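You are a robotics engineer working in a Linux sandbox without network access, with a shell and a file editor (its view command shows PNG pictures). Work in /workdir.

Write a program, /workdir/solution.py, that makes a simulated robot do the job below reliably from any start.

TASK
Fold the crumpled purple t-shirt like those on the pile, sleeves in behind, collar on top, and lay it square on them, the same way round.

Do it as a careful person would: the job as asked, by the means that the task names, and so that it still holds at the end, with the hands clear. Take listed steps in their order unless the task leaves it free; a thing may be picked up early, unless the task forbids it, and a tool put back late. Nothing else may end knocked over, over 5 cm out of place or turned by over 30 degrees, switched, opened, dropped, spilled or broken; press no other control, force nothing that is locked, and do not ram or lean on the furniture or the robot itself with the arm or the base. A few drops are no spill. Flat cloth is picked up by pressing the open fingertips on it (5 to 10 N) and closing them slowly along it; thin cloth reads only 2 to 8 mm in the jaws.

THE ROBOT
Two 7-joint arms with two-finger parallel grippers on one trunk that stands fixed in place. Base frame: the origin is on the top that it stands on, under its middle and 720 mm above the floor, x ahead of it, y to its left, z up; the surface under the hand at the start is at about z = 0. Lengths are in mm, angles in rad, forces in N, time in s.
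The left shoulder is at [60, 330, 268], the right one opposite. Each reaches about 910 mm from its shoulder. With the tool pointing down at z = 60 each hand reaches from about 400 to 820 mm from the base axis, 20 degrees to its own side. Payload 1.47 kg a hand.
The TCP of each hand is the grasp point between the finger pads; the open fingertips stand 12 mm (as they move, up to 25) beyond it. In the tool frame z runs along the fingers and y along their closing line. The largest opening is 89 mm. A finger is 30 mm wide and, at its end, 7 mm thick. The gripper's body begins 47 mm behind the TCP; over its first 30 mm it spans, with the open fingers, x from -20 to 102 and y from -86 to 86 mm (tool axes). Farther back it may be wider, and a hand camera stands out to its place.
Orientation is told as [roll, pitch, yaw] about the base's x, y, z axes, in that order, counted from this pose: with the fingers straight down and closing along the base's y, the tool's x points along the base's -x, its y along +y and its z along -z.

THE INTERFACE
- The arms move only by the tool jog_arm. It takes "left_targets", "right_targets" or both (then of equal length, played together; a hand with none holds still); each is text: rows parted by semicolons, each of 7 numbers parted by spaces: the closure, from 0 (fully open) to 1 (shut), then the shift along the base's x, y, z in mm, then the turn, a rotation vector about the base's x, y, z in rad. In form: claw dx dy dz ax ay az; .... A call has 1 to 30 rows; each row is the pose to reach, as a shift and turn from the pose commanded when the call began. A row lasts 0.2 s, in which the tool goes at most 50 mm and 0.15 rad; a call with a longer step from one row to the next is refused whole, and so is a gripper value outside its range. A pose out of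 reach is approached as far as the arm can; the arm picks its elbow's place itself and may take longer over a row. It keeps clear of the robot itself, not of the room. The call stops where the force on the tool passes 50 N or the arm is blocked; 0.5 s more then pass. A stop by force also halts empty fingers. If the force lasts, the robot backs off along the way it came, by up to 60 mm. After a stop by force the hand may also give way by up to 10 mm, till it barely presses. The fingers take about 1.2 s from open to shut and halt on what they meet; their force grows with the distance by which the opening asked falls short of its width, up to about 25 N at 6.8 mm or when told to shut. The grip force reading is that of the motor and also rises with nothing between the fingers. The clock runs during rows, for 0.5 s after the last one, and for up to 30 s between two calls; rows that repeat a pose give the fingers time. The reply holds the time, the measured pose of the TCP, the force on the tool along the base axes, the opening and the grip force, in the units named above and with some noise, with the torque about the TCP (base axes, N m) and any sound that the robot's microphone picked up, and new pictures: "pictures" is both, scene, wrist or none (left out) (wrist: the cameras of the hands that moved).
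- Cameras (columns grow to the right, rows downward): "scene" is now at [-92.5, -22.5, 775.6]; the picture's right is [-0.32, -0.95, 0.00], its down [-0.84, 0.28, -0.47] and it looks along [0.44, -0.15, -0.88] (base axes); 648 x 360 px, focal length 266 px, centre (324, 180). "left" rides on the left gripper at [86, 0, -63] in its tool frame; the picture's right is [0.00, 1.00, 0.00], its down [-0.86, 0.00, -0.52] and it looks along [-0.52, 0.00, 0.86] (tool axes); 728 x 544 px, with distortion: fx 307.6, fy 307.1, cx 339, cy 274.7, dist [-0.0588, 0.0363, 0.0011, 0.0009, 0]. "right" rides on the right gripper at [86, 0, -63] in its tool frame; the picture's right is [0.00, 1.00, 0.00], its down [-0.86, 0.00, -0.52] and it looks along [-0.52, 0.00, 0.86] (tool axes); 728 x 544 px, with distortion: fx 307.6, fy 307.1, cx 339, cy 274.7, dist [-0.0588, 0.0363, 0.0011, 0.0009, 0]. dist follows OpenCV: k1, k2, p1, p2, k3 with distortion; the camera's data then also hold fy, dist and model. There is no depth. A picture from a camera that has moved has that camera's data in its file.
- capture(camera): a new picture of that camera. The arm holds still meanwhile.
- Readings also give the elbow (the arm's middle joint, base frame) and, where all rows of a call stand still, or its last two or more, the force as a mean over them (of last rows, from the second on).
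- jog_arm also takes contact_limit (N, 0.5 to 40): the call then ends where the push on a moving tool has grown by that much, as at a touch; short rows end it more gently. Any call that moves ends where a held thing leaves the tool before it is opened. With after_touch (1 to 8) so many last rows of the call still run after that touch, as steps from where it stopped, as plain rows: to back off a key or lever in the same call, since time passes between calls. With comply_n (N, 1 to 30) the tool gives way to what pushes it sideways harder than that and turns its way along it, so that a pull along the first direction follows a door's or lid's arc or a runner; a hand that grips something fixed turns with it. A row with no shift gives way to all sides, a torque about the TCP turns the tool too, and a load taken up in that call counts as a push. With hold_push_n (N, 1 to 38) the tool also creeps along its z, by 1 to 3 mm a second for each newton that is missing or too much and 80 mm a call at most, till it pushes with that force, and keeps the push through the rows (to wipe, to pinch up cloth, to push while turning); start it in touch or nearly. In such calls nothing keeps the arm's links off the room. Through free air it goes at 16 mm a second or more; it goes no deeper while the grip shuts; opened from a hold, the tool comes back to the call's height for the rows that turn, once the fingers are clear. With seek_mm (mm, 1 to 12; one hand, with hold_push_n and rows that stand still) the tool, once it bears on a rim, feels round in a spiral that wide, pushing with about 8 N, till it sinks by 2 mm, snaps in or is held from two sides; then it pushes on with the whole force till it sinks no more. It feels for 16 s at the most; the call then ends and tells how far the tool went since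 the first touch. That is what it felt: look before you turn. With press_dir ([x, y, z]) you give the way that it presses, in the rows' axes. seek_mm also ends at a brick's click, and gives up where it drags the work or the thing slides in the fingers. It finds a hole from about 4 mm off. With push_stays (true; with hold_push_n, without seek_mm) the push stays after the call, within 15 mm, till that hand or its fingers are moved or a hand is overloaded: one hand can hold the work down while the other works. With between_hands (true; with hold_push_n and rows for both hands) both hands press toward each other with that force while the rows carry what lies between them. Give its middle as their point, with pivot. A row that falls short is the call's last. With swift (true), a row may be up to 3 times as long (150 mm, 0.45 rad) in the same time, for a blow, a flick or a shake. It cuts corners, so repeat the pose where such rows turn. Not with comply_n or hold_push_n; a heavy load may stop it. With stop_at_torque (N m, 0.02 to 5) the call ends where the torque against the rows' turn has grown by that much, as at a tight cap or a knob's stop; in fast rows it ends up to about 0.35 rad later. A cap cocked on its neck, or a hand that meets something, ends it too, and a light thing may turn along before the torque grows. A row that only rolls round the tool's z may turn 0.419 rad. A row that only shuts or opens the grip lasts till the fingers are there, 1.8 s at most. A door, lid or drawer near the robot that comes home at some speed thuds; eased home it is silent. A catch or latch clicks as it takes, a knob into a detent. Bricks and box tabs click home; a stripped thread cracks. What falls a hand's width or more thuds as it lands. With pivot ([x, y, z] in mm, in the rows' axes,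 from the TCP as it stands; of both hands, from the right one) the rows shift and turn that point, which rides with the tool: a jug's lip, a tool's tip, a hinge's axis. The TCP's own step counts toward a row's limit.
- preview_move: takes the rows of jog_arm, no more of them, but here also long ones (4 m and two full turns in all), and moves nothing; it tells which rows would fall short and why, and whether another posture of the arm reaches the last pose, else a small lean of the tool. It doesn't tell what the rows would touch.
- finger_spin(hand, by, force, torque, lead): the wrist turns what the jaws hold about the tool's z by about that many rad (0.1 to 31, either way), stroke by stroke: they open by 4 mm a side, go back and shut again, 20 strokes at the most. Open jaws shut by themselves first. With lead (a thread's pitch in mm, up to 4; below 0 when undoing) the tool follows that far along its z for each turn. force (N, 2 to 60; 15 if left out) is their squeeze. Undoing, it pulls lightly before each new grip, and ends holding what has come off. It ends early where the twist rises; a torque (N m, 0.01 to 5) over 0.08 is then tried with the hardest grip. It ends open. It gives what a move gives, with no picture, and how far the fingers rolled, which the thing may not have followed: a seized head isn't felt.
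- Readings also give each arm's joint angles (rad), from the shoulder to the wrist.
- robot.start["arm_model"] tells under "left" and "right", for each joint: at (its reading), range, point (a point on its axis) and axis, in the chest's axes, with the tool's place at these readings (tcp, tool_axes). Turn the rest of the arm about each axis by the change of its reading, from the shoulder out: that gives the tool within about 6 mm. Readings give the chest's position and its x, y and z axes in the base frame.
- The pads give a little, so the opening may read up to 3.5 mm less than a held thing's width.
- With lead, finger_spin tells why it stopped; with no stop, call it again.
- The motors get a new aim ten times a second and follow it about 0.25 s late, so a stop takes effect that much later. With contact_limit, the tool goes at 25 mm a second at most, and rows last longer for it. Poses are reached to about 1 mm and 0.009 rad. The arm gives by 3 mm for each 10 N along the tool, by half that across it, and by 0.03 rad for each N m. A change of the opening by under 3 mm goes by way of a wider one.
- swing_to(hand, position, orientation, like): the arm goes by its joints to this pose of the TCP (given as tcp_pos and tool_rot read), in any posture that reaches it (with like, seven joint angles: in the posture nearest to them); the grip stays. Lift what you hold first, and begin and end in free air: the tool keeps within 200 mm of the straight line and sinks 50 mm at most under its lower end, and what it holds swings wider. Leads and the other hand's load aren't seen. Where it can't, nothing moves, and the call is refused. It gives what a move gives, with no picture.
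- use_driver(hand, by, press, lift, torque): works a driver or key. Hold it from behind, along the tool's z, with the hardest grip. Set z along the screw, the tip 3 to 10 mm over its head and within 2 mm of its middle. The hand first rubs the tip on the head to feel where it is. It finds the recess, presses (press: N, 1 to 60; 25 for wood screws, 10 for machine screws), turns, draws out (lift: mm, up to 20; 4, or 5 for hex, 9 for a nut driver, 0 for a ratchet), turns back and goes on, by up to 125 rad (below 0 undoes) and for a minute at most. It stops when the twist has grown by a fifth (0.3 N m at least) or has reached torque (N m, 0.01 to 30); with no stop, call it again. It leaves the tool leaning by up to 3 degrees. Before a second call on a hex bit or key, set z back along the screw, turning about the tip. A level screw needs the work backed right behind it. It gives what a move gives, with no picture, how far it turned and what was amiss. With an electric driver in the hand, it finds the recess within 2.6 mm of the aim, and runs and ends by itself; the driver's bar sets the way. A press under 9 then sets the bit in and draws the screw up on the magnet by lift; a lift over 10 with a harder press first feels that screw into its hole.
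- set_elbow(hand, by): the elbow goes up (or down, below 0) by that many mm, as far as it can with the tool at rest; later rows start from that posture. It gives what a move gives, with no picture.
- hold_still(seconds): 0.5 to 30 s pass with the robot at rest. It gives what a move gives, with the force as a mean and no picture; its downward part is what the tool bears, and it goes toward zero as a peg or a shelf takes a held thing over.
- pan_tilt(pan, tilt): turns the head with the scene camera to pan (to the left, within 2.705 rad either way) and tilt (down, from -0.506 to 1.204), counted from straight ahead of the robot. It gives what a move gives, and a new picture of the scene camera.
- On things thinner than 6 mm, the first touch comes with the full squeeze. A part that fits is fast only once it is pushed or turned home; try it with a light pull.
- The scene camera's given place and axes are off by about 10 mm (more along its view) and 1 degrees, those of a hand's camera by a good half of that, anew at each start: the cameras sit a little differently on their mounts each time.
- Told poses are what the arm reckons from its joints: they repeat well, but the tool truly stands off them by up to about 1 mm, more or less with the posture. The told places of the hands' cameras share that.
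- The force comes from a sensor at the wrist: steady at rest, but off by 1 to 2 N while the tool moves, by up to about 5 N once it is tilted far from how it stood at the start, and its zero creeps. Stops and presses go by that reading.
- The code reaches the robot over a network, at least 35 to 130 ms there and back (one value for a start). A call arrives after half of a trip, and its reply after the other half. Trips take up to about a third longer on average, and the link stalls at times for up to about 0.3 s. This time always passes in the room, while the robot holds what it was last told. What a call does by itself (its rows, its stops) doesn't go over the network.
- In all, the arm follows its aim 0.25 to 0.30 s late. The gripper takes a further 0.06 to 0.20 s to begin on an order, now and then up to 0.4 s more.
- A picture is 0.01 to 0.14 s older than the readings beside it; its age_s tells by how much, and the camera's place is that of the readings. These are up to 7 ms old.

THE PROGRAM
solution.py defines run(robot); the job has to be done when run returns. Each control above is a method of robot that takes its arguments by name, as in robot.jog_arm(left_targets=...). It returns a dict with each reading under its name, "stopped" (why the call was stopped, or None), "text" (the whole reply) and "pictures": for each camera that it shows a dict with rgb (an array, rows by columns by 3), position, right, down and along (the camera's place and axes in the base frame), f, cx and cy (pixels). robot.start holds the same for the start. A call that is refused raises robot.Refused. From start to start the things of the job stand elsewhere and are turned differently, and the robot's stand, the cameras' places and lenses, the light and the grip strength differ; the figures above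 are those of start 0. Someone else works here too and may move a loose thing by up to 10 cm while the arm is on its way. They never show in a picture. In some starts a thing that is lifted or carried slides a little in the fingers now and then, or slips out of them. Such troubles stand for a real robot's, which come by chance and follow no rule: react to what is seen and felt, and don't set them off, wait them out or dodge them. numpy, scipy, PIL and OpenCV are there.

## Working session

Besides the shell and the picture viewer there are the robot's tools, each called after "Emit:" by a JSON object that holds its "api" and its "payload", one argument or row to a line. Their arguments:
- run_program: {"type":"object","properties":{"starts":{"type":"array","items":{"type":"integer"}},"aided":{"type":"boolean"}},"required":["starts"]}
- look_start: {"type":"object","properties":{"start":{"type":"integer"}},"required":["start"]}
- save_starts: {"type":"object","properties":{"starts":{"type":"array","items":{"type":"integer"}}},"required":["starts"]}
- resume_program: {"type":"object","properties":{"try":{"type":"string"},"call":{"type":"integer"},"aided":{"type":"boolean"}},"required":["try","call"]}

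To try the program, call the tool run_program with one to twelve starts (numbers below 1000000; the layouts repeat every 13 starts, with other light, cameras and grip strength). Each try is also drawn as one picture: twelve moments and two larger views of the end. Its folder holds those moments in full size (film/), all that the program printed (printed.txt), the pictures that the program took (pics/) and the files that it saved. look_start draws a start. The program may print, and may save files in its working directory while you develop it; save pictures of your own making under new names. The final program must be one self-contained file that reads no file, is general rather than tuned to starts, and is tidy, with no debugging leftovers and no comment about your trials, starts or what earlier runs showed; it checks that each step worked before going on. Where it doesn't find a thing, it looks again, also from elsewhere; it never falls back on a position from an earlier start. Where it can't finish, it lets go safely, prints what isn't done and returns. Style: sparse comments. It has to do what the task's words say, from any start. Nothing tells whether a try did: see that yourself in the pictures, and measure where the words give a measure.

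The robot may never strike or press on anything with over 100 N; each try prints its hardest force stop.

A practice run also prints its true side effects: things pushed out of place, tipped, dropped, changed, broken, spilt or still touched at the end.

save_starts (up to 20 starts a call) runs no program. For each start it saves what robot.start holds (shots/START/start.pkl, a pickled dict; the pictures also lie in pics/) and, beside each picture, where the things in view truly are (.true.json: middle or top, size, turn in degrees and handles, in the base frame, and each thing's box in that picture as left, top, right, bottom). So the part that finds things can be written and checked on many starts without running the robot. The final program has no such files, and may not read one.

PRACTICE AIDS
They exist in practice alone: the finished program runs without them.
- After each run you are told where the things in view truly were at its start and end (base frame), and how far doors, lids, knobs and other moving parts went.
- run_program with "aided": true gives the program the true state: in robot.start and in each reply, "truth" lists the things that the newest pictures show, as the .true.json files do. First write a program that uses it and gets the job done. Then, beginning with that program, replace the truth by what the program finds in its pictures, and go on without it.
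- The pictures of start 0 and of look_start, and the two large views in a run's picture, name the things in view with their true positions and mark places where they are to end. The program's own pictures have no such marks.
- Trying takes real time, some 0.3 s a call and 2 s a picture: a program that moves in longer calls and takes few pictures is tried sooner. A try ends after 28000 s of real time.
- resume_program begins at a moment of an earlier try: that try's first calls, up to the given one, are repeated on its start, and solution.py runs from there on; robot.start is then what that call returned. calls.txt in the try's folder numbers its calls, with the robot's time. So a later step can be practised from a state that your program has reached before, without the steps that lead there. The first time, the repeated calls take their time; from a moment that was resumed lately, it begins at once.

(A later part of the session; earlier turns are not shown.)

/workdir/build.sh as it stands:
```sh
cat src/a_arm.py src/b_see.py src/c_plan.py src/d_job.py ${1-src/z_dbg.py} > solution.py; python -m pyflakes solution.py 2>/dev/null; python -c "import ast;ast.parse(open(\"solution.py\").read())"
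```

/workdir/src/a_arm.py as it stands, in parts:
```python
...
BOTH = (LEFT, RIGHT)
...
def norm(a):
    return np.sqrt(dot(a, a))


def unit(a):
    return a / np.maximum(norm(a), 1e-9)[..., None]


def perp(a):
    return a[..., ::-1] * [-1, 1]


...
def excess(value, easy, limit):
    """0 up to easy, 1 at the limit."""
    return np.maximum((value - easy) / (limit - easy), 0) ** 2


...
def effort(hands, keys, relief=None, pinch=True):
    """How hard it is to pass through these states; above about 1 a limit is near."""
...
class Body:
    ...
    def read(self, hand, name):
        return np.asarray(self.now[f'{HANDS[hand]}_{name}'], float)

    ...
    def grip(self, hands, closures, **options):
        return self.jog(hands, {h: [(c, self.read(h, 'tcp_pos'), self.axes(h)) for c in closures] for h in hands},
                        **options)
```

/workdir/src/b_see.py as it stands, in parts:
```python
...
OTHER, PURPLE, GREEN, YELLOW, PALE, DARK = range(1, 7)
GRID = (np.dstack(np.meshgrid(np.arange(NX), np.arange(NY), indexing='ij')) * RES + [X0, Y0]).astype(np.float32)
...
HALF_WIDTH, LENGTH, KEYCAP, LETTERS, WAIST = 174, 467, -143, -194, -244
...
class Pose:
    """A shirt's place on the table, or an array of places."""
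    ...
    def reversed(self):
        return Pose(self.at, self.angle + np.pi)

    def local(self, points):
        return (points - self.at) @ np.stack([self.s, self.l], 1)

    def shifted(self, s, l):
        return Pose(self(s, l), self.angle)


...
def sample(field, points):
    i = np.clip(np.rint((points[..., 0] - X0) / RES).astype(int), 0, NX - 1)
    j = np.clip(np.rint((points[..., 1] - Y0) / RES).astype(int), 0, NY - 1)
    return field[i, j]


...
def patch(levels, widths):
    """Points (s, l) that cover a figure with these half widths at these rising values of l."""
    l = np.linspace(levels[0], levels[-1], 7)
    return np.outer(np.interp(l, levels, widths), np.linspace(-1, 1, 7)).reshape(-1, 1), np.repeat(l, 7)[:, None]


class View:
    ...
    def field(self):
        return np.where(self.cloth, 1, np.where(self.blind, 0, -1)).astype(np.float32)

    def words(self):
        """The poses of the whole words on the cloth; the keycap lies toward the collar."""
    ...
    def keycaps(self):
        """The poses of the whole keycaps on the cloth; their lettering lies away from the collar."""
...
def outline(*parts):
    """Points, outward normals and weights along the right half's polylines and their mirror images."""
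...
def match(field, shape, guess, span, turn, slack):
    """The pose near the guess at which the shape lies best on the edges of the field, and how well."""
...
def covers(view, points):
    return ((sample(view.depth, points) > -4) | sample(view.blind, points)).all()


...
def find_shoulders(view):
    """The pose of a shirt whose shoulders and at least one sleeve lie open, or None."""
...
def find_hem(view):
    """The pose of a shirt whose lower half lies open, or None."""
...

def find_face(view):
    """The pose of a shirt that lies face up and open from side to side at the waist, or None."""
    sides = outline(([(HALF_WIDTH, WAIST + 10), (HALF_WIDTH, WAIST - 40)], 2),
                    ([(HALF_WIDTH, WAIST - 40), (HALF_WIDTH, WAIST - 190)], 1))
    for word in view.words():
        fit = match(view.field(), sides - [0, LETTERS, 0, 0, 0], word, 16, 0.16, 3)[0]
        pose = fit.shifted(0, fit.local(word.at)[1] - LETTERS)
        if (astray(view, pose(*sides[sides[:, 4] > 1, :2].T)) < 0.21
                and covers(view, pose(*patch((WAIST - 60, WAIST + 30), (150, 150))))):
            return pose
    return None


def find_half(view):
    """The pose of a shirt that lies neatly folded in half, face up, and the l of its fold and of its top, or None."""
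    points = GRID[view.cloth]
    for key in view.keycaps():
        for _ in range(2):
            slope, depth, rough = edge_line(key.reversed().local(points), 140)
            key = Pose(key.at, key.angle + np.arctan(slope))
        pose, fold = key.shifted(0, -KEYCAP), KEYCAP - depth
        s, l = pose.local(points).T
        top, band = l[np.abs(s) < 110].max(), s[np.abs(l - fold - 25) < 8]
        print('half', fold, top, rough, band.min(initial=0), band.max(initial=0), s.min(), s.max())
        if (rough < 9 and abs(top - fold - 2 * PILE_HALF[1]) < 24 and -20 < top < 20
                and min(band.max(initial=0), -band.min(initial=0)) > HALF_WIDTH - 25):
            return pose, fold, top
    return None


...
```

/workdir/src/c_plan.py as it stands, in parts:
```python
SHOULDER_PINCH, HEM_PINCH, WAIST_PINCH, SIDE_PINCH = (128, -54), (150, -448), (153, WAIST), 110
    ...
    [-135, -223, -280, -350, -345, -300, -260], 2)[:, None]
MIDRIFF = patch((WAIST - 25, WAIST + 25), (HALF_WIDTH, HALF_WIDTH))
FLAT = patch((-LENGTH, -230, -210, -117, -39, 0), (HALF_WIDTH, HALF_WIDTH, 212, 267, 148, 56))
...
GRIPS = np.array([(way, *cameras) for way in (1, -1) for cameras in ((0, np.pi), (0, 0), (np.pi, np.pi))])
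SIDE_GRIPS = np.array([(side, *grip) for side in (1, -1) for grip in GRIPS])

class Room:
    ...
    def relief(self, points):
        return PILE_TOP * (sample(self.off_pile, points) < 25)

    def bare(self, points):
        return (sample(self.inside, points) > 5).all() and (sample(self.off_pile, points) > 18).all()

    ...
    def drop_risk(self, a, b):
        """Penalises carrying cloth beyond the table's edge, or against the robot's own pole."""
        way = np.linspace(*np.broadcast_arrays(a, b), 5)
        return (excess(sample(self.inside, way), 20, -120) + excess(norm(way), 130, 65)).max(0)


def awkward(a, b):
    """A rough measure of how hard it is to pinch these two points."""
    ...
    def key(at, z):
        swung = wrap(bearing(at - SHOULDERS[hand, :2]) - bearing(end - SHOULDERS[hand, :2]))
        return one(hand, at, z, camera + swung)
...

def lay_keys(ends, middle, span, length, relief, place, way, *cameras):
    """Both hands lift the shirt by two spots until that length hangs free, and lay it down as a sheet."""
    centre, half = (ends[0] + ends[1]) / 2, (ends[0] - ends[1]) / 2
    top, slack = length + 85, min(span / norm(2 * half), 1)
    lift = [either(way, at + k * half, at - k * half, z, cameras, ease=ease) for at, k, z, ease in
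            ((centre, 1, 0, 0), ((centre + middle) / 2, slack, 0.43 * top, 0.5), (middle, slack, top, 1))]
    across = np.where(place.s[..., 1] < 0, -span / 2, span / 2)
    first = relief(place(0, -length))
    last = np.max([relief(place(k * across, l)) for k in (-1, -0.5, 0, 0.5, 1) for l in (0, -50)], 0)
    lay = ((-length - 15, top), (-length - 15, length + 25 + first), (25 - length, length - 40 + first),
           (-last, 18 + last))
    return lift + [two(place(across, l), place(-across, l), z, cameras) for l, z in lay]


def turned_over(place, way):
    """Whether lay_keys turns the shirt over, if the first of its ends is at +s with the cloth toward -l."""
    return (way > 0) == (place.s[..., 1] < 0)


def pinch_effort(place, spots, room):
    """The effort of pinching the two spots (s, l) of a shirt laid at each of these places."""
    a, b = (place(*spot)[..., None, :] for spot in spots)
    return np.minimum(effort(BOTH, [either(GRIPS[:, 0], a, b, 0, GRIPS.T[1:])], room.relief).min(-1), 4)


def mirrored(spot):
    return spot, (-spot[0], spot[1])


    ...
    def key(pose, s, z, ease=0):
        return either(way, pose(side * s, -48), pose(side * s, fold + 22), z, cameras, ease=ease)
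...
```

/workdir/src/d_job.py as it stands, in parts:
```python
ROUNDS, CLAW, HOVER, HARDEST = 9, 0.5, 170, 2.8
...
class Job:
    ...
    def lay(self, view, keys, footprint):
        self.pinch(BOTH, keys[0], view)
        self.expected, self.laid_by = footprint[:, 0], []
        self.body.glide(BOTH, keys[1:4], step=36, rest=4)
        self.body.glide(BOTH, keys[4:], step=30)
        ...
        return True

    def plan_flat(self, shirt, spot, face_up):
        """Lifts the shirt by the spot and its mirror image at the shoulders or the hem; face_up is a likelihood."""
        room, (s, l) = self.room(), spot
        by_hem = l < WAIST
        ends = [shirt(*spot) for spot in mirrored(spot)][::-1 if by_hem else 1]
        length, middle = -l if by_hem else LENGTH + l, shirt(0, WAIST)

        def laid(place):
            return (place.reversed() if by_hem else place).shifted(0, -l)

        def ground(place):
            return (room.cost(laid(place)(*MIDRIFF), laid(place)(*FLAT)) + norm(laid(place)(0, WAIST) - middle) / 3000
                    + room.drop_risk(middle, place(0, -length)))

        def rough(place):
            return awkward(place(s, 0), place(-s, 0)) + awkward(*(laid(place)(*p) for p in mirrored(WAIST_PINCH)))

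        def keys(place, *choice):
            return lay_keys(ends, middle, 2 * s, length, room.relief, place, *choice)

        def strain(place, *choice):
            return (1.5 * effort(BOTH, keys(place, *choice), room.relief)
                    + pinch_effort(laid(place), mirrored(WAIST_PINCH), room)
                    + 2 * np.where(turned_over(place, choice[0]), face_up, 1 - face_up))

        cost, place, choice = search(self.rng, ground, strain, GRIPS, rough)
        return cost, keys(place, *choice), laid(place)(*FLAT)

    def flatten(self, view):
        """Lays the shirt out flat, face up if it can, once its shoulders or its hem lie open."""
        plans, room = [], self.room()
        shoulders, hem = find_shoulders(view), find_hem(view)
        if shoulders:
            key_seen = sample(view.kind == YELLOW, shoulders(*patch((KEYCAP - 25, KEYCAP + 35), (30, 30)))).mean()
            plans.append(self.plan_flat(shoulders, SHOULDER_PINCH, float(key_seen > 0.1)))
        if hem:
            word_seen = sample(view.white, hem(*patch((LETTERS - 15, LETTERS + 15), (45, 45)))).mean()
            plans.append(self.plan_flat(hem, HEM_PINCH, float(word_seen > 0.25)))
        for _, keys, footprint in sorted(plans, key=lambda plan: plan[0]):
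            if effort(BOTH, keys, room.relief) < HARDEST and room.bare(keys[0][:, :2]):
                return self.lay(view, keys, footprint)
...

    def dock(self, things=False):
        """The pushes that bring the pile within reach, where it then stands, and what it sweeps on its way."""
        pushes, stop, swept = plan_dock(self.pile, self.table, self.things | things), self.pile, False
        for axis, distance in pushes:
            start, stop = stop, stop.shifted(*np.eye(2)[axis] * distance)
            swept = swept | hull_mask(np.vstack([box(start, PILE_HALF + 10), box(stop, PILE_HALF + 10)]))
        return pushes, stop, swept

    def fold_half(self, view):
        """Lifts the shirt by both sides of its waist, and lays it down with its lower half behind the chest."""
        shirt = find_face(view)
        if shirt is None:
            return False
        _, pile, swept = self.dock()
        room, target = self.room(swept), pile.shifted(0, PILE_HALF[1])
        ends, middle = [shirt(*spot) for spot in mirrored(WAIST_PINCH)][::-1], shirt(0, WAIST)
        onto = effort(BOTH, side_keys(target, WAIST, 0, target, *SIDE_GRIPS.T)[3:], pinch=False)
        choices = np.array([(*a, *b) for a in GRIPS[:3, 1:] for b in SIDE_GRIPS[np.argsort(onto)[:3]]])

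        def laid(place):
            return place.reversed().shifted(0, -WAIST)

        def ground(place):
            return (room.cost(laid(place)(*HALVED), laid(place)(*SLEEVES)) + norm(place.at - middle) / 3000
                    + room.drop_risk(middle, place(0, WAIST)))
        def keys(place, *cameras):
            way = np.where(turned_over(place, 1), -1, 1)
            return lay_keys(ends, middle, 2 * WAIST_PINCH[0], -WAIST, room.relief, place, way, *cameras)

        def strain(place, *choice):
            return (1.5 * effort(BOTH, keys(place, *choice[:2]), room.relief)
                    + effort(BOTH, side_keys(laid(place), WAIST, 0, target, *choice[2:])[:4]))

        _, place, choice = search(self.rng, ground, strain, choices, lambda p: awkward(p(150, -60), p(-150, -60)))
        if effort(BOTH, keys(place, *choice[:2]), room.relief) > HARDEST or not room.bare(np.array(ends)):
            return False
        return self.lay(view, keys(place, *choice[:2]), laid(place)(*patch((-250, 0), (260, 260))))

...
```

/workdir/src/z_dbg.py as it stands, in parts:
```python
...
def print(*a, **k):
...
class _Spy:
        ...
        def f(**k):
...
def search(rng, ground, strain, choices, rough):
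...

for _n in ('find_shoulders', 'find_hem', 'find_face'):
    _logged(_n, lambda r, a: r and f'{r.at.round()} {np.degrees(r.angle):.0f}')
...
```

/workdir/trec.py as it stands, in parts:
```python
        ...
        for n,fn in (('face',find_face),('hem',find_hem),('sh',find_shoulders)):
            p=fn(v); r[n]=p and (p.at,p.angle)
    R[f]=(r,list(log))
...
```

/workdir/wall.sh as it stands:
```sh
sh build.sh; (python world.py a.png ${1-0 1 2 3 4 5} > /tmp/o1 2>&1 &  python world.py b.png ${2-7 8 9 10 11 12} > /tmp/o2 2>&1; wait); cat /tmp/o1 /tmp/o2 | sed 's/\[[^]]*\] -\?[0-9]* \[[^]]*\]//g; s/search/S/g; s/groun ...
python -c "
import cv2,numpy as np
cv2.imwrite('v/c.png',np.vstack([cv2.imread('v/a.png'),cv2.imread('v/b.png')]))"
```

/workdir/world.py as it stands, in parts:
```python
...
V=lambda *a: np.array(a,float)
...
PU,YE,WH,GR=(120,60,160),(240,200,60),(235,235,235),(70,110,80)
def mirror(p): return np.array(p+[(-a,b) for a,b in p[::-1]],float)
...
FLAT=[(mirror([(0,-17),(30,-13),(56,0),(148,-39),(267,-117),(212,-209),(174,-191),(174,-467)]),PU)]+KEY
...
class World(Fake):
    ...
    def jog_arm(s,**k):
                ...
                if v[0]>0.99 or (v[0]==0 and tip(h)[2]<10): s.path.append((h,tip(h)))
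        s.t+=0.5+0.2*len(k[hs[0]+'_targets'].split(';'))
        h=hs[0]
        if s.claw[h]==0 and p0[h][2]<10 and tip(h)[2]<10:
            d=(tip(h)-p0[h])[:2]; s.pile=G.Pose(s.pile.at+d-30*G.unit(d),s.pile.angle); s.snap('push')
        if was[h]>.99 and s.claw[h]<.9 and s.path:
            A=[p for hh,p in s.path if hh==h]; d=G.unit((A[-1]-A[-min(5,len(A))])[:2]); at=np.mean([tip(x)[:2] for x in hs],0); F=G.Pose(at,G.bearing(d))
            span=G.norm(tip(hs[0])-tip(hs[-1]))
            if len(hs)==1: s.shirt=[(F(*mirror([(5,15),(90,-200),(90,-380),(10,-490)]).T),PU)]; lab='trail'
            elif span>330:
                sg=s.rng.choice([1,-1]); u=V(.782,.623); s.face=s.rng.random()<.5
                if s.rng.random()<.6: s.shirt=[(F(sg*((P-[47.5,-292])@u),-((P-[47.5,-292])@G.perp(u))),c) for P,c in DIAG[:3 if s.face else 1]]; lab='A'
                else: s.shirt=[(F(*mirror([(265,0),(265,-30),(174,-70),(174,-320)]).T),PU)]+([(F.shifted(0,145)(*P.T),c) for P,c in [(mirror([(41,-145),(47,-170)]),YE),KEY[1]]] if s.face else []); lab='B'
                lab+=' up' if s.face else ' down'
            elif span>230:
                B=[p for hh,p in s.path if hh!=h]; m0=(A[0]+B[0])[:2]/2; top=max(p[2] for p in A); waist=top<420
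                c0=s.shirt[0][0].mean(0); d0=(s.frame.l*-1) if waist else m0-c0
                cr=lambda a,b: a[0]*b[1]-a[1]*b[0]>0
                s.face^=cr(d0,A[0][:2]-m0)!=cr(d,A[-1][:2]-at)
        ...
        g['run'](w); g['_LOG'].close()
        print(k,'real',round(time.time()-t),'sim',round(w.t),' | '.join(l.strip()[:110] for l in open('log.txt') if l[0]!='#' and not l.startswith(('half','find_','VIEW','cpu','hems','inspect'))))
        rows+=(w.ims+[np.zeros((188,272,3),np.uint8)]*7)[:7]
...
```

```bash
cd /workdir && python - <<'E'
s=open('src/b_see.py').read()
s=s.replace("""    for key in view.keycaps():
        for _ in range(2):""","""    for key in (key for key in view.keycaps() if sample(view.cloth, key.at)):
        for _ in range(2):""")
open('src/b_see.py','w').write(s)
E
sed -i 's#s/np.float\[0-9\]\*//g#s/np.float[0-9]*//g; s/side \\[[^]]*\\]//g; s/DID \\([a-z_]*\\) [0-9. ]*/\\1 /g; s/Traceback.*line/TB/#' wall.sh; sh wall.sh
```

```text
0 real 16 sim 282 S 0.42 g 0.09  | S 0.27 g 0.10  | trail | S 1.63 g 0.50  | spread | S 1.56 g 0.70  | flatten | S 1.82 g 0.61  | flatten | S 2.07 g 0.28  | why 0:strain1=1.0(q7 1.0) 3:strain0=1.0(q7 1.1) 4:strain0=0.5(q7 1.1) 6:strain1=0.6(q7 1.2) | flatten | S 5.55 g 0.14  | why 0:strain0=3.1(q7 2.3) 6:strain1=2.9(q7 -0.8) | S 5.64 g 0.15  | why 1:strain1=1.5(q7 0.4) 2:strain1=3.2(q7 0.5) 6:strain1=2.9(q7 -0.8) | S 0.69 g 0.16  | S 0.09 g 0.02  | trail | S 1.62 g 0.52  | spread | S 0.72 g 0.16  | fold_half | Not done: the shirt is not folded
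1 real 8 sim 203 S 0.27 g 0.08  | S 0.15 g 0.09  | trail | S 0.36 g 0.03  | spread | S 0.48 g 0.06  | flatten | S 0.95 g 0.06  | fold_half |  | fold_sides 
2 real 6 sim 114 S 0.15 g 0.07  | S 0.21 g 0.00  | trail | S 0.33 g 0.01  | spread | dock ((2.0807765), [(1, (270.0)), (0, (60.0))]) | S 2.75 g 1.35  | why | why | TB 90, in jog_arm | c0=s.shirt[0][0].mean(0); d0=(s.frame.l*-1) if waist else m0-c0 | ^^^^^^^^^ | AttributeError: 'function' object has no attribute 'l' | 
3 real 26 sim 275 S 4.98 g 0.24  | why 0:clash=0.7 0:strain0=3.4(q7 1.8) 1:strain0=1.7(q7 1.8) 2:strain0=0.8(q7 1.8) 6:strain0=0.9(q7 1.8) | S 2.92 g 0.22  | why 0:strain1=1.9(q7 -0.2) 3:strain1=0.6(q7 -0.2) 7:strain1=0.7(q7 -0.2) | S 1.38 g 0.19  | S 0.99 g 0.19  | trail | S 31.64 g 1.47  | why 0:strain1=17.4(q7 2.3) 1:strain1=15.1(q7 2.3) 2:strain1=14.7(q7 2.2) | S 11.72 g 1.49  | why 0:strain1=0.5(q7 1.8) 1:strain1=2.3(q7 1.9) 2:strain1=6.0(q7 2.0) 3:strain0=0.5(q7 -0.5) 4:strain0=0.5(q7  | S 6.40 g 0.13  | why 0:strain0=5.3(q7 2.2) 2:strain0=0.7(q7 2.2) | S 18.20 g 0.14  | why 0:strain1=17.1(q7 -0.5) 1:strain1=4.2(q7 -0.5) 2:strain1=1.2(q7 -0.5) 3:strain1=0.9(q7 -0.5) 4:strain1=0.5 | S 1.17 g 0.02  | S 1.52 g 0.03  | trail | S 25.84 g 1.47  | why 0:strain1=13.8(q7 2.2) 1:strain1=13.3(q7 2.2) 2:strain1=13.6(q7 2.2) | S 9.17 g 1.49  | why 1:strain1=1.6(q7 1.8) 2:strain1=4.4(q7 1.9) 3:strain0=0.5(q7 -0.5) 4:strain0=0.5(q7 -0.5) | S 13.64 g 0.18  | why 0:strain0=12.7(q7 1.7) 2:strain0=0.7(q7 1.7) 6:strain0=1.1(q7 1.7) | S 13.90 g 0.16  | why 0:strain1=12.7(q7 1.4) 1:strain1=3.7(q7 1.4) 2:strain1=1.0(q7 1.4) 3:strain1=0.6(q7 1.4) 7:strain1=0.7(q7  | S 1.19 g 0.13  | S 1.46 g 0.13  | trail | S 27.32 g 1.48  | why 0:strain1=13.7(q7 2.2) 1:strain1=14.5(q7 2.2) 2:strain1=15.0(q7 2.2) | S 8.98 g 1.48  | why 1:strain1=1.4(q7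 1.8) 2:strain1=4.3(q7 1.9) | S 1.08 g 0.02  | S 1.54 g 0.03  | trail | S 27.54 g 1.47  | why 0:strain1=14.4(q7 2.2) 1:strain1=14.9(q7 2.2) 2:strain1=15.1(q7 2.2) | S 9.12 g 1.47  | why 1:strain1=1.2(q7 1.8) 2:strain1=4.3(q7 1.9) | S 1.14 g 0.13  | S 1.90 g 0.13  | trail | S 27.69 g 1.47  | why 0:strain1=14.7(q7 2.2) 1:strain1=15.1(q7 2.2) 2:strain1=15.1(q7 2.2) | S 9.98 g 1.49  | why 0:strain1=0.6(q7 1.7) 1:strain1=1.8(q7 1.8) 2:strain1=4.9(q7 1.9) | S 1.21 g 0.13  | S 1.85 g 0.13  | trail | S 24.73 g 1.47  | why 0:strain1=12.2(q7 2.2) 1:strain1=12.9(q7 2.2) 2:strain1=13.4(q7 2.2) | S 8.19 g 1.49  | why 1:strain1=1.1(q7 1.8) 2:strain1=3.7(q7 1.8) 3:strain0=0.6(q7 -0.5) 4:strain0=0.6(q7 -0.5) | S 1.03 g 0.00  | S 1.97 g 0.00  | trail | S 25.18 g 1.47  | why 0:strain1=12.5(q7 2.2) 1:strain1=13.2(q7 2.2) 2:strain1=13.7(q7 2.2) | S 8.74 g 1.49  | why 1:strain1=1.2(q7 1.8) 2:strain1=4.1(q7 1.9) | S 1.14 g 0.04  | S 1.62 g 0.04  | trail | Not done: the shirt is not folded
4 real 8 sim 202 S 0.18 g 0.05  | S 0.17 g 0.07  | trail | S 0.46 g 0.02  | spread | S 0.45 g 0.08  | flatten | S 0.53 g 0.08  | fold_half |  | fold_sides 
5 real 8 sim 207 S 3.68 g 0.03  | why 0:strain0=3.2(q7 0.3) 1:strain0=0.8(q7 0.3) | S 1.25 g 0.03  | trail | S 0.64 g 0.08  | spread | S 0.20 g 0.04  | flatten | S 0.94 g 0.06  | fold_half |  | fold_sides 
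7 real 9 sim 260 S 0.07 g 0.01  | trail | S 0.30 g 0.04  | spread | S 0.38 g 0.02  | flatten | dock ((2.1257668), [(1, (360.0)), (0, (180.0))]) | S 2.36 g 1.31  | why | why 0:strain0=0.7(q7 0.8) | fold_half | dock ((2.279497), [(1, (330.0)), (0, (150.0))]) |  | fold_sides 
8 real 14 sim 284 S 0.36 g 0.04  | S 0.24 g 0.02  | trail | S 2.41 g 1.19  | why | spread | S 1.84 g 1.36  | flatten | S 2.19 g 1.34  | why | spread | S 1.92 g 1.40  | flatten | S 1.45 g 1.20  | flatten | S 1.07 g 0.29  | fold_half |  | fold_sides 
9 real 6 sim 114 S 0.11 g 0.04  | S 0.56 g 0.00  | trail | S 0.29 g 0.04  | spread | dock ((1.8309683), [(1, (270.0)), (0, (150.0))]) | S 0.47 g 0.09  | TB 90, in jog_arm | c0=s.shirt[0][0].mean(0); d0=(s.frame.l*-1) if waist else m0-c0 | ^^^^^^^^^ | AttributeError: 'function' object has no attribute 'l' | 
10 real 20 sim 314 S 2.25 g 0.05  | why 2:strain0=1.6(q7 -0.9) | S 1.13 g 0.06  | trail | S 17.12 g 1.54  | why 0:strain0=8.5(q7 2.2) 1:strain0=7.9(q7 2.2) 2:strain0=7.4(q7 2.2) 3:strain1=1.7(q7 1.9) 4:strain1=1.7(q7 1 | S 6.81 g 1.53  | why 1:strain0=0.6(q7 1.8) 2:strain0=2.8(q7 1.9) 3:strain1=0.7(q7 1.9) 4:strain1=0.7(q7 1.9) 5:strain1=0.5(q7 1 | S 19.17 g 0.16  | why 0:strain0=17.7(q7 -0.4) 1:strain0=5.2(q7 -0.4) 2:strain0=0.6(q7 -0.4) | S 9.82 g 0.18  | why 0:strain1=8.7(q7 2.1) 3:strain1=0.5(q7 2.1) 7:strain1=1.0(q7 2.1) | S 1.21 g 0.13  | S 0.94 g 0.13  | trail | S 13.14 g 1.53  | why 0:strain0=6.1(q7 2.1) 1:strain0=5.6(q7 2.2) 2:strain0=5.3(q7 2.2) 3:strain1=1.9(q7 2.0) 4:strain1=1.9(q7 2 | S 4.83 g 1.50  | why 2:strain0=1.5(q7 1.8) 3:strain1=0.9(q7 1.9) 4:strain1=0.9(q7 1.9) 5:strain1=0.5(q7 1.7) | spread | S 10.01 g 6.22  | why 0:strain1=0.7(q7 0.1) 6:strain1=1.0(q7 1.2) | flatten | S 3.82 g 2.25  | why 3:strain1=0.6(q7 2.0) 4:strain1=0.6(q7 2.0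) | spread | S 6.83 g 5.83  | why 6:strain1=0.5(q7 1.1) | flatten | S 0.82 g 0.11  | S 1.02 g 0.11  | trail | S 10.33 g 1.53  | why 0:strain1=4.4(q7 2.1) 1:strain1=3.9(q7 2.2) 2:strain1=3.9(q7 2.2) 3:strain1=1.7(q7 2.0) 4:strain1=1.7(q7 2 | S 3.75 g 1.52  | why 2:strain1=0.9(q7 1.8) 3:strain1=0.7(q7 1.9) 4:strain1=0.7(q7 1.9) | spread | Not done: the shirt is not folded
11 real 6 sim 114 S 0.12 g 0.00  | S 9.17 g 0.02  | why 0:strain1=5.7(q7 -2.6) 0:lean1=1.2 0:tilt1=1.7 2:strain1=0.6(q7 0.5) | trail | S 0.54 g 0.06  | spread | dock ((2.1183836), [(1, (360.0)), (0, (150.0))]) | S 4.29 g 1.53  | why | why | TB 90, in jog_arm | c0=s.shirt[0][0].mean(0); d0=(s.frame.l*-1) if waist else m0-c0 | ^^^^^^^^^ | AttributeError: 'function' object has no attribute 'l' | 
12 real 9 sim 231 S 2.12 g 0.04  | why 0:strain0=1.5(q7 0.7) | S 1.72 g 0.04  | S 0.24 g 0.00  | S 0.54 g 0.00  | trail | S 1.00 g 0.10  | spread | S 0.28 g 0.03  | flatten | dock ((1.135272), [(0, (90.0))]) | S 0.79 g 0.06  | fold_half | dock ((1.1412928), [(0, (90.0))]) |  | fold_sides 
```

```bash
cd /workdir && sed -i 's/s\.frame/s.fr/g; s/lab=.B.$/lab="B"; s.fr=F.shifted(0,145)/' world.py && sh wall.sh "0 3 2" "10 8 11" | cut -c1-1500
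```

```text
0 real 15 sim 282 S 0.42 g 0.09  | S 0.27 g 0.10  | trail | S 1.63 g 0.50  | spread | S 1.56 g 0.70  | flatten | S 1.82 g 0.61  | flatten | S 2.07 g 0.28  | why 0:strain1=1.0(q7 1.0) 3:strain0=1.0(q7 1.1) 4:strain0=0.5(q7 1.1) 6:strain1=0.6(q7 1.2) | flatten | S 5.55 g 0.14  | why 0:strain0=3.1(q7 2.3) 6:strain1=2.9(q7 -0.8) | S 5.64 g 0.15  | why 1:strain1=1.5(q7 0.4) 2:strain1=3.2(q7 0.5) 6:strain1=2.9(q7 -0.8) | S 0.69 g 0.16  | S 0.09 g 0.02  | trail | S 1.62 g 0.52  | spread | S 0.72 g 0.16  | fold_half | Not done: the shirt is not folded
3 real 24 sim 275 S 4.98 g 0.24  | why 0:clash=0.7 0:strain0=3.4(q7 1.8) 1:strain0=1.7(q7 1.8) 2:strain0=0.8(q7 1.8) 6:strain0=0.9(q7 1.8) | S 2.92 g 0.22  | why 0:strain1=1.9(q7 -0.2) 3:strain1=0.6(q7 -0.2) 7:strain1=0.7(q7 -0.2) | S 1.38 g 0.19  | S 0.99 g 0.19  | trail | S 31.64 g 1.47  | why 0:strain1=17.4(q7 2.3) 1:strain1=15.1(q7 2.3) 2:strain1=14.7(q7 2.2) | S 11.72 g 1.49  | why 0:strain1=0.5(q7 1.8) 1:strain1=2.3(q7 1.9) 2:strain1=6.0(q7 2.0) 3:strain0=0.5(q7 -0.5) 4:strain0=0.5(q7  | S 6.40 g 0.13  | why 0:strain0=5.3(q7 2.2) 2:strain0=0.7(q7 2.2) | S 18.20 g 0.14  | why 0:strain1=17.1(q7 -0.5) 1:strain1=4.2(q7 -0.5) 2:strain1=1.2(q7 -0.5) 3:strain1=0.9(q7 -0.5) 4:strain1=0.5 | S 1.17 g 0.02  | S 1.52 g 0.03  | trail | S 25.84 g 1.47  | why 0:strain1=13.8(q7 2.2) 1:strain1=13.3(q7 2.2) 2:strain1=13.6(q7 2.2) | S 9.17 g 1.49  | why 1:strain1=1.6(q7 1.8) 2:strain1=4.4(q7 1.9) 3:strain0=0.5(q7 -0.5) 4:strain0=0.5(q7 -0.5) | S 13.64 g 0.18  | why 0:strain0=12.7(q7 1.7) 2:strain0=0.7(q7 1.7) 6:strain0=1.1(q7 1.7) | S 13.90 g 0.16  | why 0:strain1=12.7(q7 1.4) 1:strain1=3.7(q7 1.4) 2:strain1=1.0(q7 1.4) 3:strain1=0.6(q7 1.4) 7:strain1=0.7(q7  | S 1.19 g 0.13  | S 1.46 g 0.13  | trail | S 27.32 g 1.48  | why 0:strain1=13.7(q7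 2.2) 1:strain1=14.5(q7 2.2) 2:strain1=15.0(q7 2.2) | S 8.98 g 1.48  | why 1:strain1=1.4(q7 1.8) 2:strain1=4.3(q7 1.9) | S 1.08 g 0.02  | S 1.54 g 0.03  | trail | S 27.54 g 1.47  | why 0:strain1=14.4(q7 2.2) 1:strain1=14.9(q7 2.2) 2:strain1=15.1(q7 2.2
2 real 7 sim 196 S 0.15 g 0.07  | S 0.21 g 0.00  | trail | S 0.33 g 0.01  | spread | dock ((2.0807765), [(1, (270.0)), (0, (60.0))]) | S 2.75 g 1.35  | why | why | fold_half | dock ((2.0371506), [(1, (210.0))]) |  | fold_sides 
10 real 19 sim 314 S 2.25 g 0.05  | why 2:strain0=1.6(q7 -0.9) | S 1.13 g 0.06  | trail | S 17.12 g 1.54  | why 0:strain0=8.5(q7 2.2) 1:strain0=7.9(q7 2.2) 2:strain0=7.4(q7 2.2) 3:strain1=1.7(q7 1.9) 4:strain1=1.7(q7 1 | S 6.81 g 1.53  | why 1:strain0=0.6(q7 1.8) 2:strain0=2.8(q7 1.9) 3:strain1=0.7(q7 1.9) 4:strain1=0.7(q7 1.9) 5:strain1=0.5(q7 1 | S 19.17 g 0.16  | why 0:strain0=17.7(q7 -0.4) 1:strain0=5.2(q7 -0.4) 2:strain0=0.6(q7 -0.4) | S 9.82 g 0.18  | why 0:strain1=8.7(q7 2.1) 3:strain1=0.5(q7 2.1) 7:strain1=1.0(q7 2.1) | S 1.21 g 0.13  | S 0.94 g 0.13  | trail | S 13.14 g 1.53  | why 0:strain0=6.1(q7 2.1) 1:strain0=5.6(q7 2.2) 2:strain0=5.3(q7 2.2) 3:strain1=1.9(q7 2.0) 4:strain1=1.9(q7 2 | S 4.83 g 1.50  | why 2:strain0=1.5(q7 1.8) 3:strain1=0.9(q7 1.9) 4:strain1=0.9(q7 1.9) 5:strain1=0.5(q7 1.7) | spread | S 10.01 g 6.22  | why 0:strain1=0.7(q7 0.1) 6:strain1=1.0(q7 1.2) | flatten | S 3.82 g 2.25  | why 3:strain1=0.6(q7 2.0) 4:strain1=0.6(q7 2.0) | spread | S 6.83 g 5.83  | why 6:strain1=0.5(q7 1.1) | flatten | S 0.82 g 0.11  | S 1.02 g 0.11  | trail | S 10.33 g 1.53  | why 0:strain1=4.4(q7 2.1) 1:strain1=3.9(q7 2.2) 2:strain1=3.9(q7 2.2) 3:strain1=1.7(q7 2.0) 4:strain1=1.7(q7 2 | S 3.75 g 1.52  | why 2:strain1=0.9(q7 1.8) 3:strain1=0.7(q7 1.9) 4:strain1=0.7(q7 1.9) | spread | Not done: the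 shirt is not folded
8 real 14 sim 284 S 0.36 g 0.04  | S 0.24 g 0.02  | trail | S 2.41 g 1.19  | why | spread | S 1.84 g 1.36  | flatten | S 2.19 g 1.34  | why | spread | S 1.92 g 1.40  | flatten | S 1.45 g 1.20  | flatten | S 1.07 g 0.29  | fold_half |  | fold_sides 
11 real 7 sim 226 S 0.12 g 0.00  | S 9.17 g 0.02  | why 0:strain1=5.7(q7 -2.6) 0:lean1=1.2 0:tilt1=1.7 2:strain1=0.6(q7 0.5) | trail | S 0.54 g 0.06  | spread | dock ((2.1183836), [(1, (360.0)), (0, (150.0))]) | S 4.29 g 1.53  | why | why | fold_half | dock ((2.4696245), [(1, (300.0)), (0, (150.0))]) |  | fold_sides 
```

View /workdir/v/c.png

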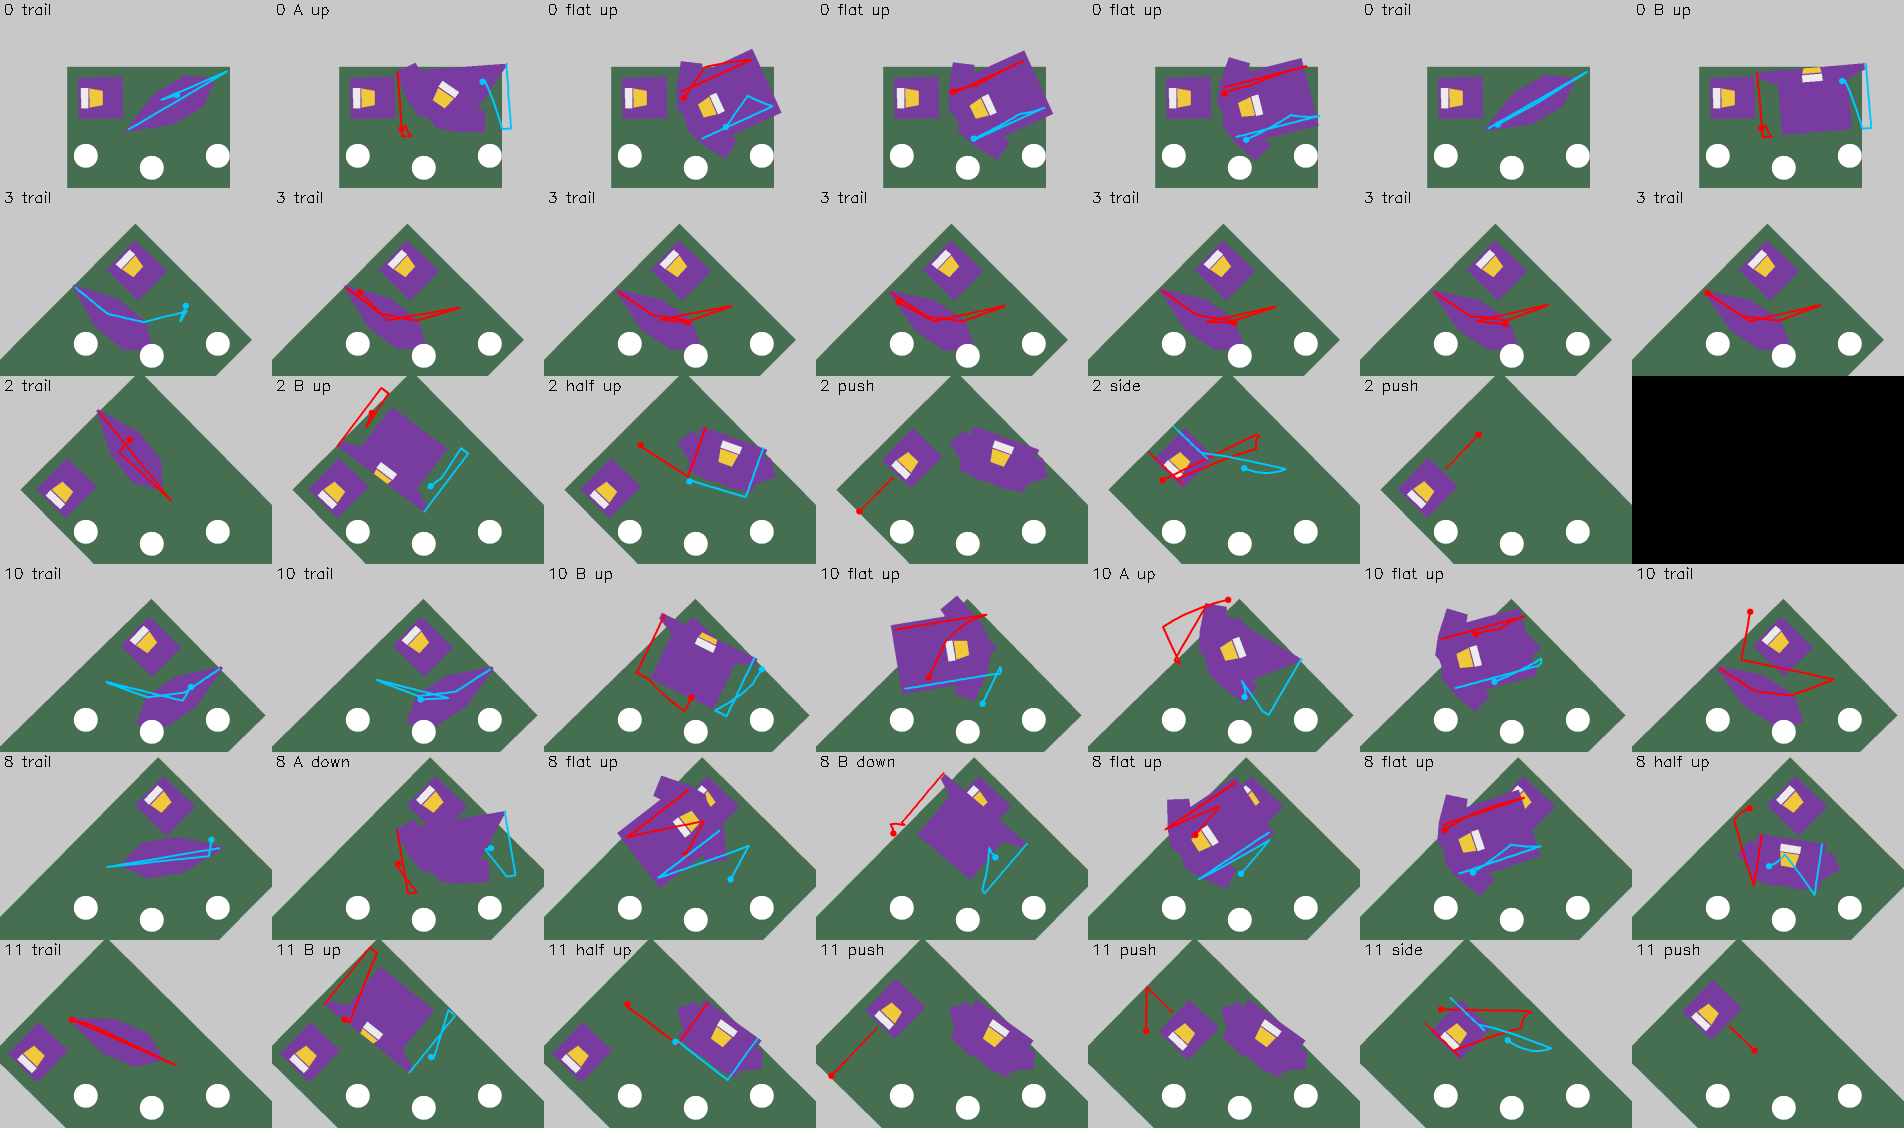

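```bash
cd /workdir && python - <<'E'
s=open('src/b_see.py').read()
a=s.index("def find_face("); b=s.index("def find_half(")
s=s[:a]+'''def find_face(view):
    """The pose of a shirt that lies face up and open about the waist, and the s of its two sides there, or None."""
    sides = outline(([(HALF_WIDTH, WAIST - LETTERS), (HALF_WIDTH, WAIST - LETTERS - 130)], 1))
    for word in view.words():
        fit, quality = match(view.field(), sides, word, 8, 0.14, 5)
        pose = Pose(word.at, fit.angle if quality > 0.5 else word.angle).shifted(0, -LETTERS)
        s, l = pose.local(GRID[view.cloth]).T
        band = s[(np.abs(l - WAIST + 15) < 10) & (np.abs(s) < 240)]
        edges = np.array([band.min(initial=0), band.max(initial=0)])
        print('face', quality, edges, covers(view, pose(*patch((-360, -122), (130, 130)))))
        if (np.abs(edges) > HALF_WIDTH - 28).all() and covers(view, pose(*patch((-360, -122), (130, 130)))):
            return pose, np.clip(edges, -HALF_WIDTH, HALF_WIDTH)
    return None


'''+s[b:]
open('src/b_see.py','w').write(s)

s=open('src/c_plan.py').read()
s=s.replace("MIDRIFF = patch((WAIST - 25, WAIST + 25), (HALF_WIDTH, HALF_WIDTH))","FLANKS = np.repeat([-188, -145, 145, 188], 2)[:, None], np.tile([WAIST - 25, WAIST + 15], 4)[:, None]")
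s=s.replace("def lay_keys(ends, middle, span, length, relief, place, way, *cameras):","def lay_keys(ends, middle, span, length, relief, place, way, *cameras, heap=0):")
s=s.replace('''until that length hangs free, and lay it down as a sheet."""''','''until that length hangs free, let some heap up, and lay the rest flat."""''')
s=s.replace("    first = relief(place(0, -length))\n","    length = length - heap\n    first = relief(place(0, -length))\n")
s=s.replace("SIDE_GRIPS = ","FLAT_GRIPS = np.array([(heap, *grip) for heap in (0, 90) for grip in GRIPS])\nSIDE_GRIPS = ")
open('src/c_plan.py','w').write(s)

s=open('src/d_job.py').read()
a=s.index("    def plan_flat("); b=s.index("    def dock(self")
s=s[:a]+'''    def plan_flat(self, shirt, spot, face_up):
        """Lifts the shirt by the spot and its mirror image at the shoulders or the hem; face_up is a likelihood."""
        room, (s, l) = self.room(), spot
        by_hem = l < WAIST
        ends = [shirt(*spot) for spot in mirrored(spot)][::-1 if by_hem else 1]
        length, middle = -l if by_hem else LENGTH + l, shirt(0, WAIST)

        def laid(place):
            return (place.reversed() if by_hem else place).shifted(0, -l)

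        def lying(place, heap):
            across, along = FLAT
            along = np.minimum(along, -heap) if by_hem else np.maximum(along, heap - LENGTH)
            word = sample(room.off_pile, laid(place)(0, LETTERS))
            return (room.cost(laid(place)(*FLANKS), laid(place)(across, along)) + excess(word, 40, -40) + heap / 300
                    + room.drop_risk(middle, place(0, heap - length)))

        def rough(place):
            return (np.minimum(lying(place, 0), lying(place, 90)) + awkward(place(s, 0), place(-s, 0))
                    + awkward(*(laid(place)(*p) for p in mirrored(WAIST_PINCH))))

        def keys(place, heap, *grip):
            return lay_keys(ends, middle, 2 * s, length, room.relief, place, *grip, heap=heap)

        def strain(place, heap, *grip):
            return (lying(place, heap) + 1.5 * effort(BOTH, keys(place, heap, *grip), room.relief)
                    + pinch_effort(laid(place), mirrored(WAIST_PINCH), room)
                    + 4 * np.where(turned_over(place, grip[0]), face_up, 1 - face_up))

        cost, place, choice = search(self.rng, lambda p: norm(laid(p)(0, WAIST) - middle) / 3000, strain, FLAT_GRIPS,
                                     rough)
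        return cost, keys(place, *choice), laid(place)(*FLAT)

    def flatten(self, view):
        """Lays the shirt out flat, face up if it can, once its shoulders or its hem lie open."""
        plans, room = [], self.room()
        shoulders, hem = find_shoulders(view), find_hem(view)
        if shoulders:
            key = sample(view.kind == YELLOW, shoulders(*patch((KEYCAP - 25, KEYCAP + 35), (30, 30)))).mean()
            plans.append(self.plan_flat(shoulders, SHOULDER_PINCH, float(key > 0.1)))
        if hem:
            word = sample(view.white, hem(*patch((LETTERS - 15, LETTERS + 15), (45, 45)))).mean()
            hidden = len(self.laid_by) and not (view.yellow & view.cloth).any()
            plans.append(self.plan_flat(hem, HEM_PINCH, 1 if word > 0.25 else 0.5 if hidden else 0))
        for _, keys, footprint in sorted(plans, key=lambda plan: plan[0]):
            if effort(BOTH, keys, room.relief) < HARDEST and room.bare(keys[0][:, :2]):
                return self.lay(view, keys, footprint)
        return False

'''+s[b:]
s=s.replace("""        shirt = find_face(view)
        if shirt is None:
            return False
        _, pile, swept = self.dock()""","""        found = find_face(view)
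        if found is None:
            return False
        shirt, edges = found
        _, pile, swept = self.dock()""")
s=s.replace("        ends, middle = [shirt(*spot) for spot in mirrored(WAIST_PINCH)][::-1], shirt(0, WAIST)\n","        ends, middle = shirt(edges + [21, -21], WAIST), shirt(0, WAIST)\n")
s=s.replace("lay_keys(ends, middle, 2 * WAIST_PINCH[0], -WAIST,","lay_keys(ends, middle, norm(ends[0] - ends[1]), -WAIST,").replace("room.bare(np.array(ends))","room.bare(ends)")
open('src/d_job.py','w').write(s)

s=open('src/z_dbg.py').read()
s=s.replace("('find_shoulders', 'find_hem', 'find_face')","('find_shoulders', 'find_hem')")
open('src/z_dbg.py','w').write(s)

s=open('world.py').read()
s=s.replace("""if len(hs)==1: s.shirt=[(F(*mirror([(5,15),(90,-200),(90,-380),(10,-490)]).T),PU)]; lab='trail'""","""if len(hs)==1:
                Q=np.array(A)[::-1,:2]; u=np.r_[0,np.cumsum(G.norm(np.diff(Q,axis=0)))]; f=lambda l:V(np.interp(-l,u,Q[:,0]),np.interp(-l,u,Q[:,1]))
                s.shirt=[(np.array([f(l)+a*G.perp(G.unit(f(l)-f(l-30))) for a,l in mirror([(5,0),(70,-200),(70,-380),(10,-500)])]),PU)]; lab='trail'""")
s=s.replace("('half','find_',","('half','face','find_',")
open('world.py','w').write(s)
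s=open('trec.py').read()
s=s.replace("r[n]=p and (p.at,p.angle)","p=p[0] if isinstance(p,tuple) else p; r[n]=p and (p.at,p.angle)")
open('trec.py','w').write(s)
E
sh wall.sh "0 3 2 5" "10 8 11 1" | cut -c1-1200
```

```text
0 real 9 sim 202 S 0.42 g 0.09  | S 0.27 g 0.10  | trail | S 1.61 g 0.53  | spread | S 1.40 g 0.10  | S 1.43 g 0.03  | flatten | S 1.21 g 0.22  | fold_half |  | fold_sides 
3 real 19 sim 292 S 4.98 g 0.24  | why 0:clash=0.7 0:strain0=3.4(q7 1.8) 1:strain0=1.7(q7 1.8) 2:strain0=0.8(q7 1.8) 6:strain0=0.9(q7 1.8) | S 2.92 g 0.22  | why 0:strain1=1.9(q7 -0.2) 3:strain1=0.6(q7 -0.2) 7:strain1=0.7(q7 -0.2) | S 1.38 g 0.19  | S 0.99 g 0.19  | trail | S 2.97 g 1.46  | why | spread | S 6.68 g 0.02  | why 0:strain1=1.1(q7 -0.0) 3:strain0=0.9(q7 2.8) 4:strain0=0.9(q7 2.8) | flatten | S 6.02 g 0.02  | why 0:strain0=1.8(q7 0.0) 0:strain1=0.6(q7 2.7) 3:strain0=0.7(q7 0.2) 4:strain0=0.7(q7 0.2) | flatten | S 17.83 g 0.03  | why 0:strain0=5.1(q7 -2.4) 0:strain1=0.8(q7 2.7) 1:strain0=2.6(q7 -3.0) 2:strain0=0.8(q7 2.7) 6:strain0=3.4(q7 | S 18.02 g 1.45  | why 1:strain0=2.4(q7 0.3) 2:strain0=10.1(q7 0.5) | S 3.51 g 1.46  | why 0:strain1=0.6(q7 1.8) 1:strain1=0.6(q7 1.7) 2:strain1=0.7(q7 1.7) | spread | S 3.71 g 0.05  | why 0:strain0=0.6(q7 -0.1) 3:strain0=0.7(q7 0.2) 4:strain0=0.7(q7 0.2) | flatten | S 18.23 g 0.08  | why 0:strain0=5.1(q7 -2.5) 0:strain1=3.3(q7 -0.4) 1:strain0=2.8(q7 -3.0) 2:strain0=0.7(q7 2.7) | S 8.93 g 0.19  | why 0:strain0=8.0(q7 1.1) 1:strain0=1.5(q7 1.1) | S 1.37 g 0.19  | trail | S 2.96 g 1.46  | why | spread | Not done: the shirt is not folded
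2 real 9 sim 234 S 0.15 g 0.07  | S 0.21 g 0.00  | trail | S 0.35 g 0.02  | spread | S 0.10 g 0.04  | flatten | dock ((2.0807765), [(1, (270.0)), (0, (60.0))]) | S 0.82 g 0.27  | fold_half | dock ((2.0371506), [(1, (210.0))]) |  | fold_sides 
5 real 8 sim 202 S 3.68 g 0.03  | why 0:strain0=3.2(q7 0.3) 1:strain0=0.8(q7 0.3) | S 1.25 g 0.03  | trail | S 0.64 g 0.06  | spread | S 0.34 g 0.04  | flatten | S 0.58 g 0.06  | fold_half |  | fold_sides 
10 real 18 sim 298 S 2.25 g 0.05  | why 2:strain0=1.6(q7 -0.9) | S 1.13 g 0.06  | trail | S 4.14 g 2.99  | why | spread | S 4.74 g 0.02  | why | S 3.48 g 2.91  | why | spread | S 2.66 g 0.02  | why | S 0.90 g 0.10  | S 0.87 g 0.10  | trail | S 4.14 g 2.97  | why | spread | S 4.83 g 0.03  | why | S 3.50 g 2.93  | why | spread | S 0.83 g 0.13  | S 0.91 g 0.13  | trail | S 3.74 g 2.15  | why 3:strain1=0.6(q7 2.0) 4:strain1=0.6(q7 2.0) | spread | Not done: the shirt is not folded
8 real 8 sim 192 S 0.36 g 0.04  | S 0.24 g 0.02  | trail | S 2.44 g 1.20  | why | spread | S 2.09 g 0.08  | why | flatten | S 1.68 g 0.28  | fold_half |  | fold_sides 
11 real 9 sim 260 S 0.12 g 0.00  | S 9.17 g 0.02  | why 0:strain1=5.7(q7 -2.6) 0:lean1=1.2 0:tilt1=1.7 2:strain1=0.6(q7 0.5) | trail | S 0.60 g 0.06  | spread | S 0.42 g 0.01  | flatten | dock ((2.1183836), [(1, (360.0)), (0, (150.0))]) | S 4.26 g 1.60  | why 0:strain1=1.3(q7 3.0) 1:strain1=1.3(q7 3.0) 2:strain1=1.3(q7 3.0) 3:clash=0.6 3:strain0=0.6(q7 1.3) 4:stra | why | fold_half | dock ((2.4067812), [(1, (300.0)), (0, (150.0))]) |  | fold_sides 
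1 real 8 sim 203 S 0.27 g 0.08  | S 0.15 g 0.09  | trail | S 0.38 g 0.01  | spread | S 0.50 g 0.04  | flatten | S 0.93 g 0.06  | fold_half |  | fold_sides 
```

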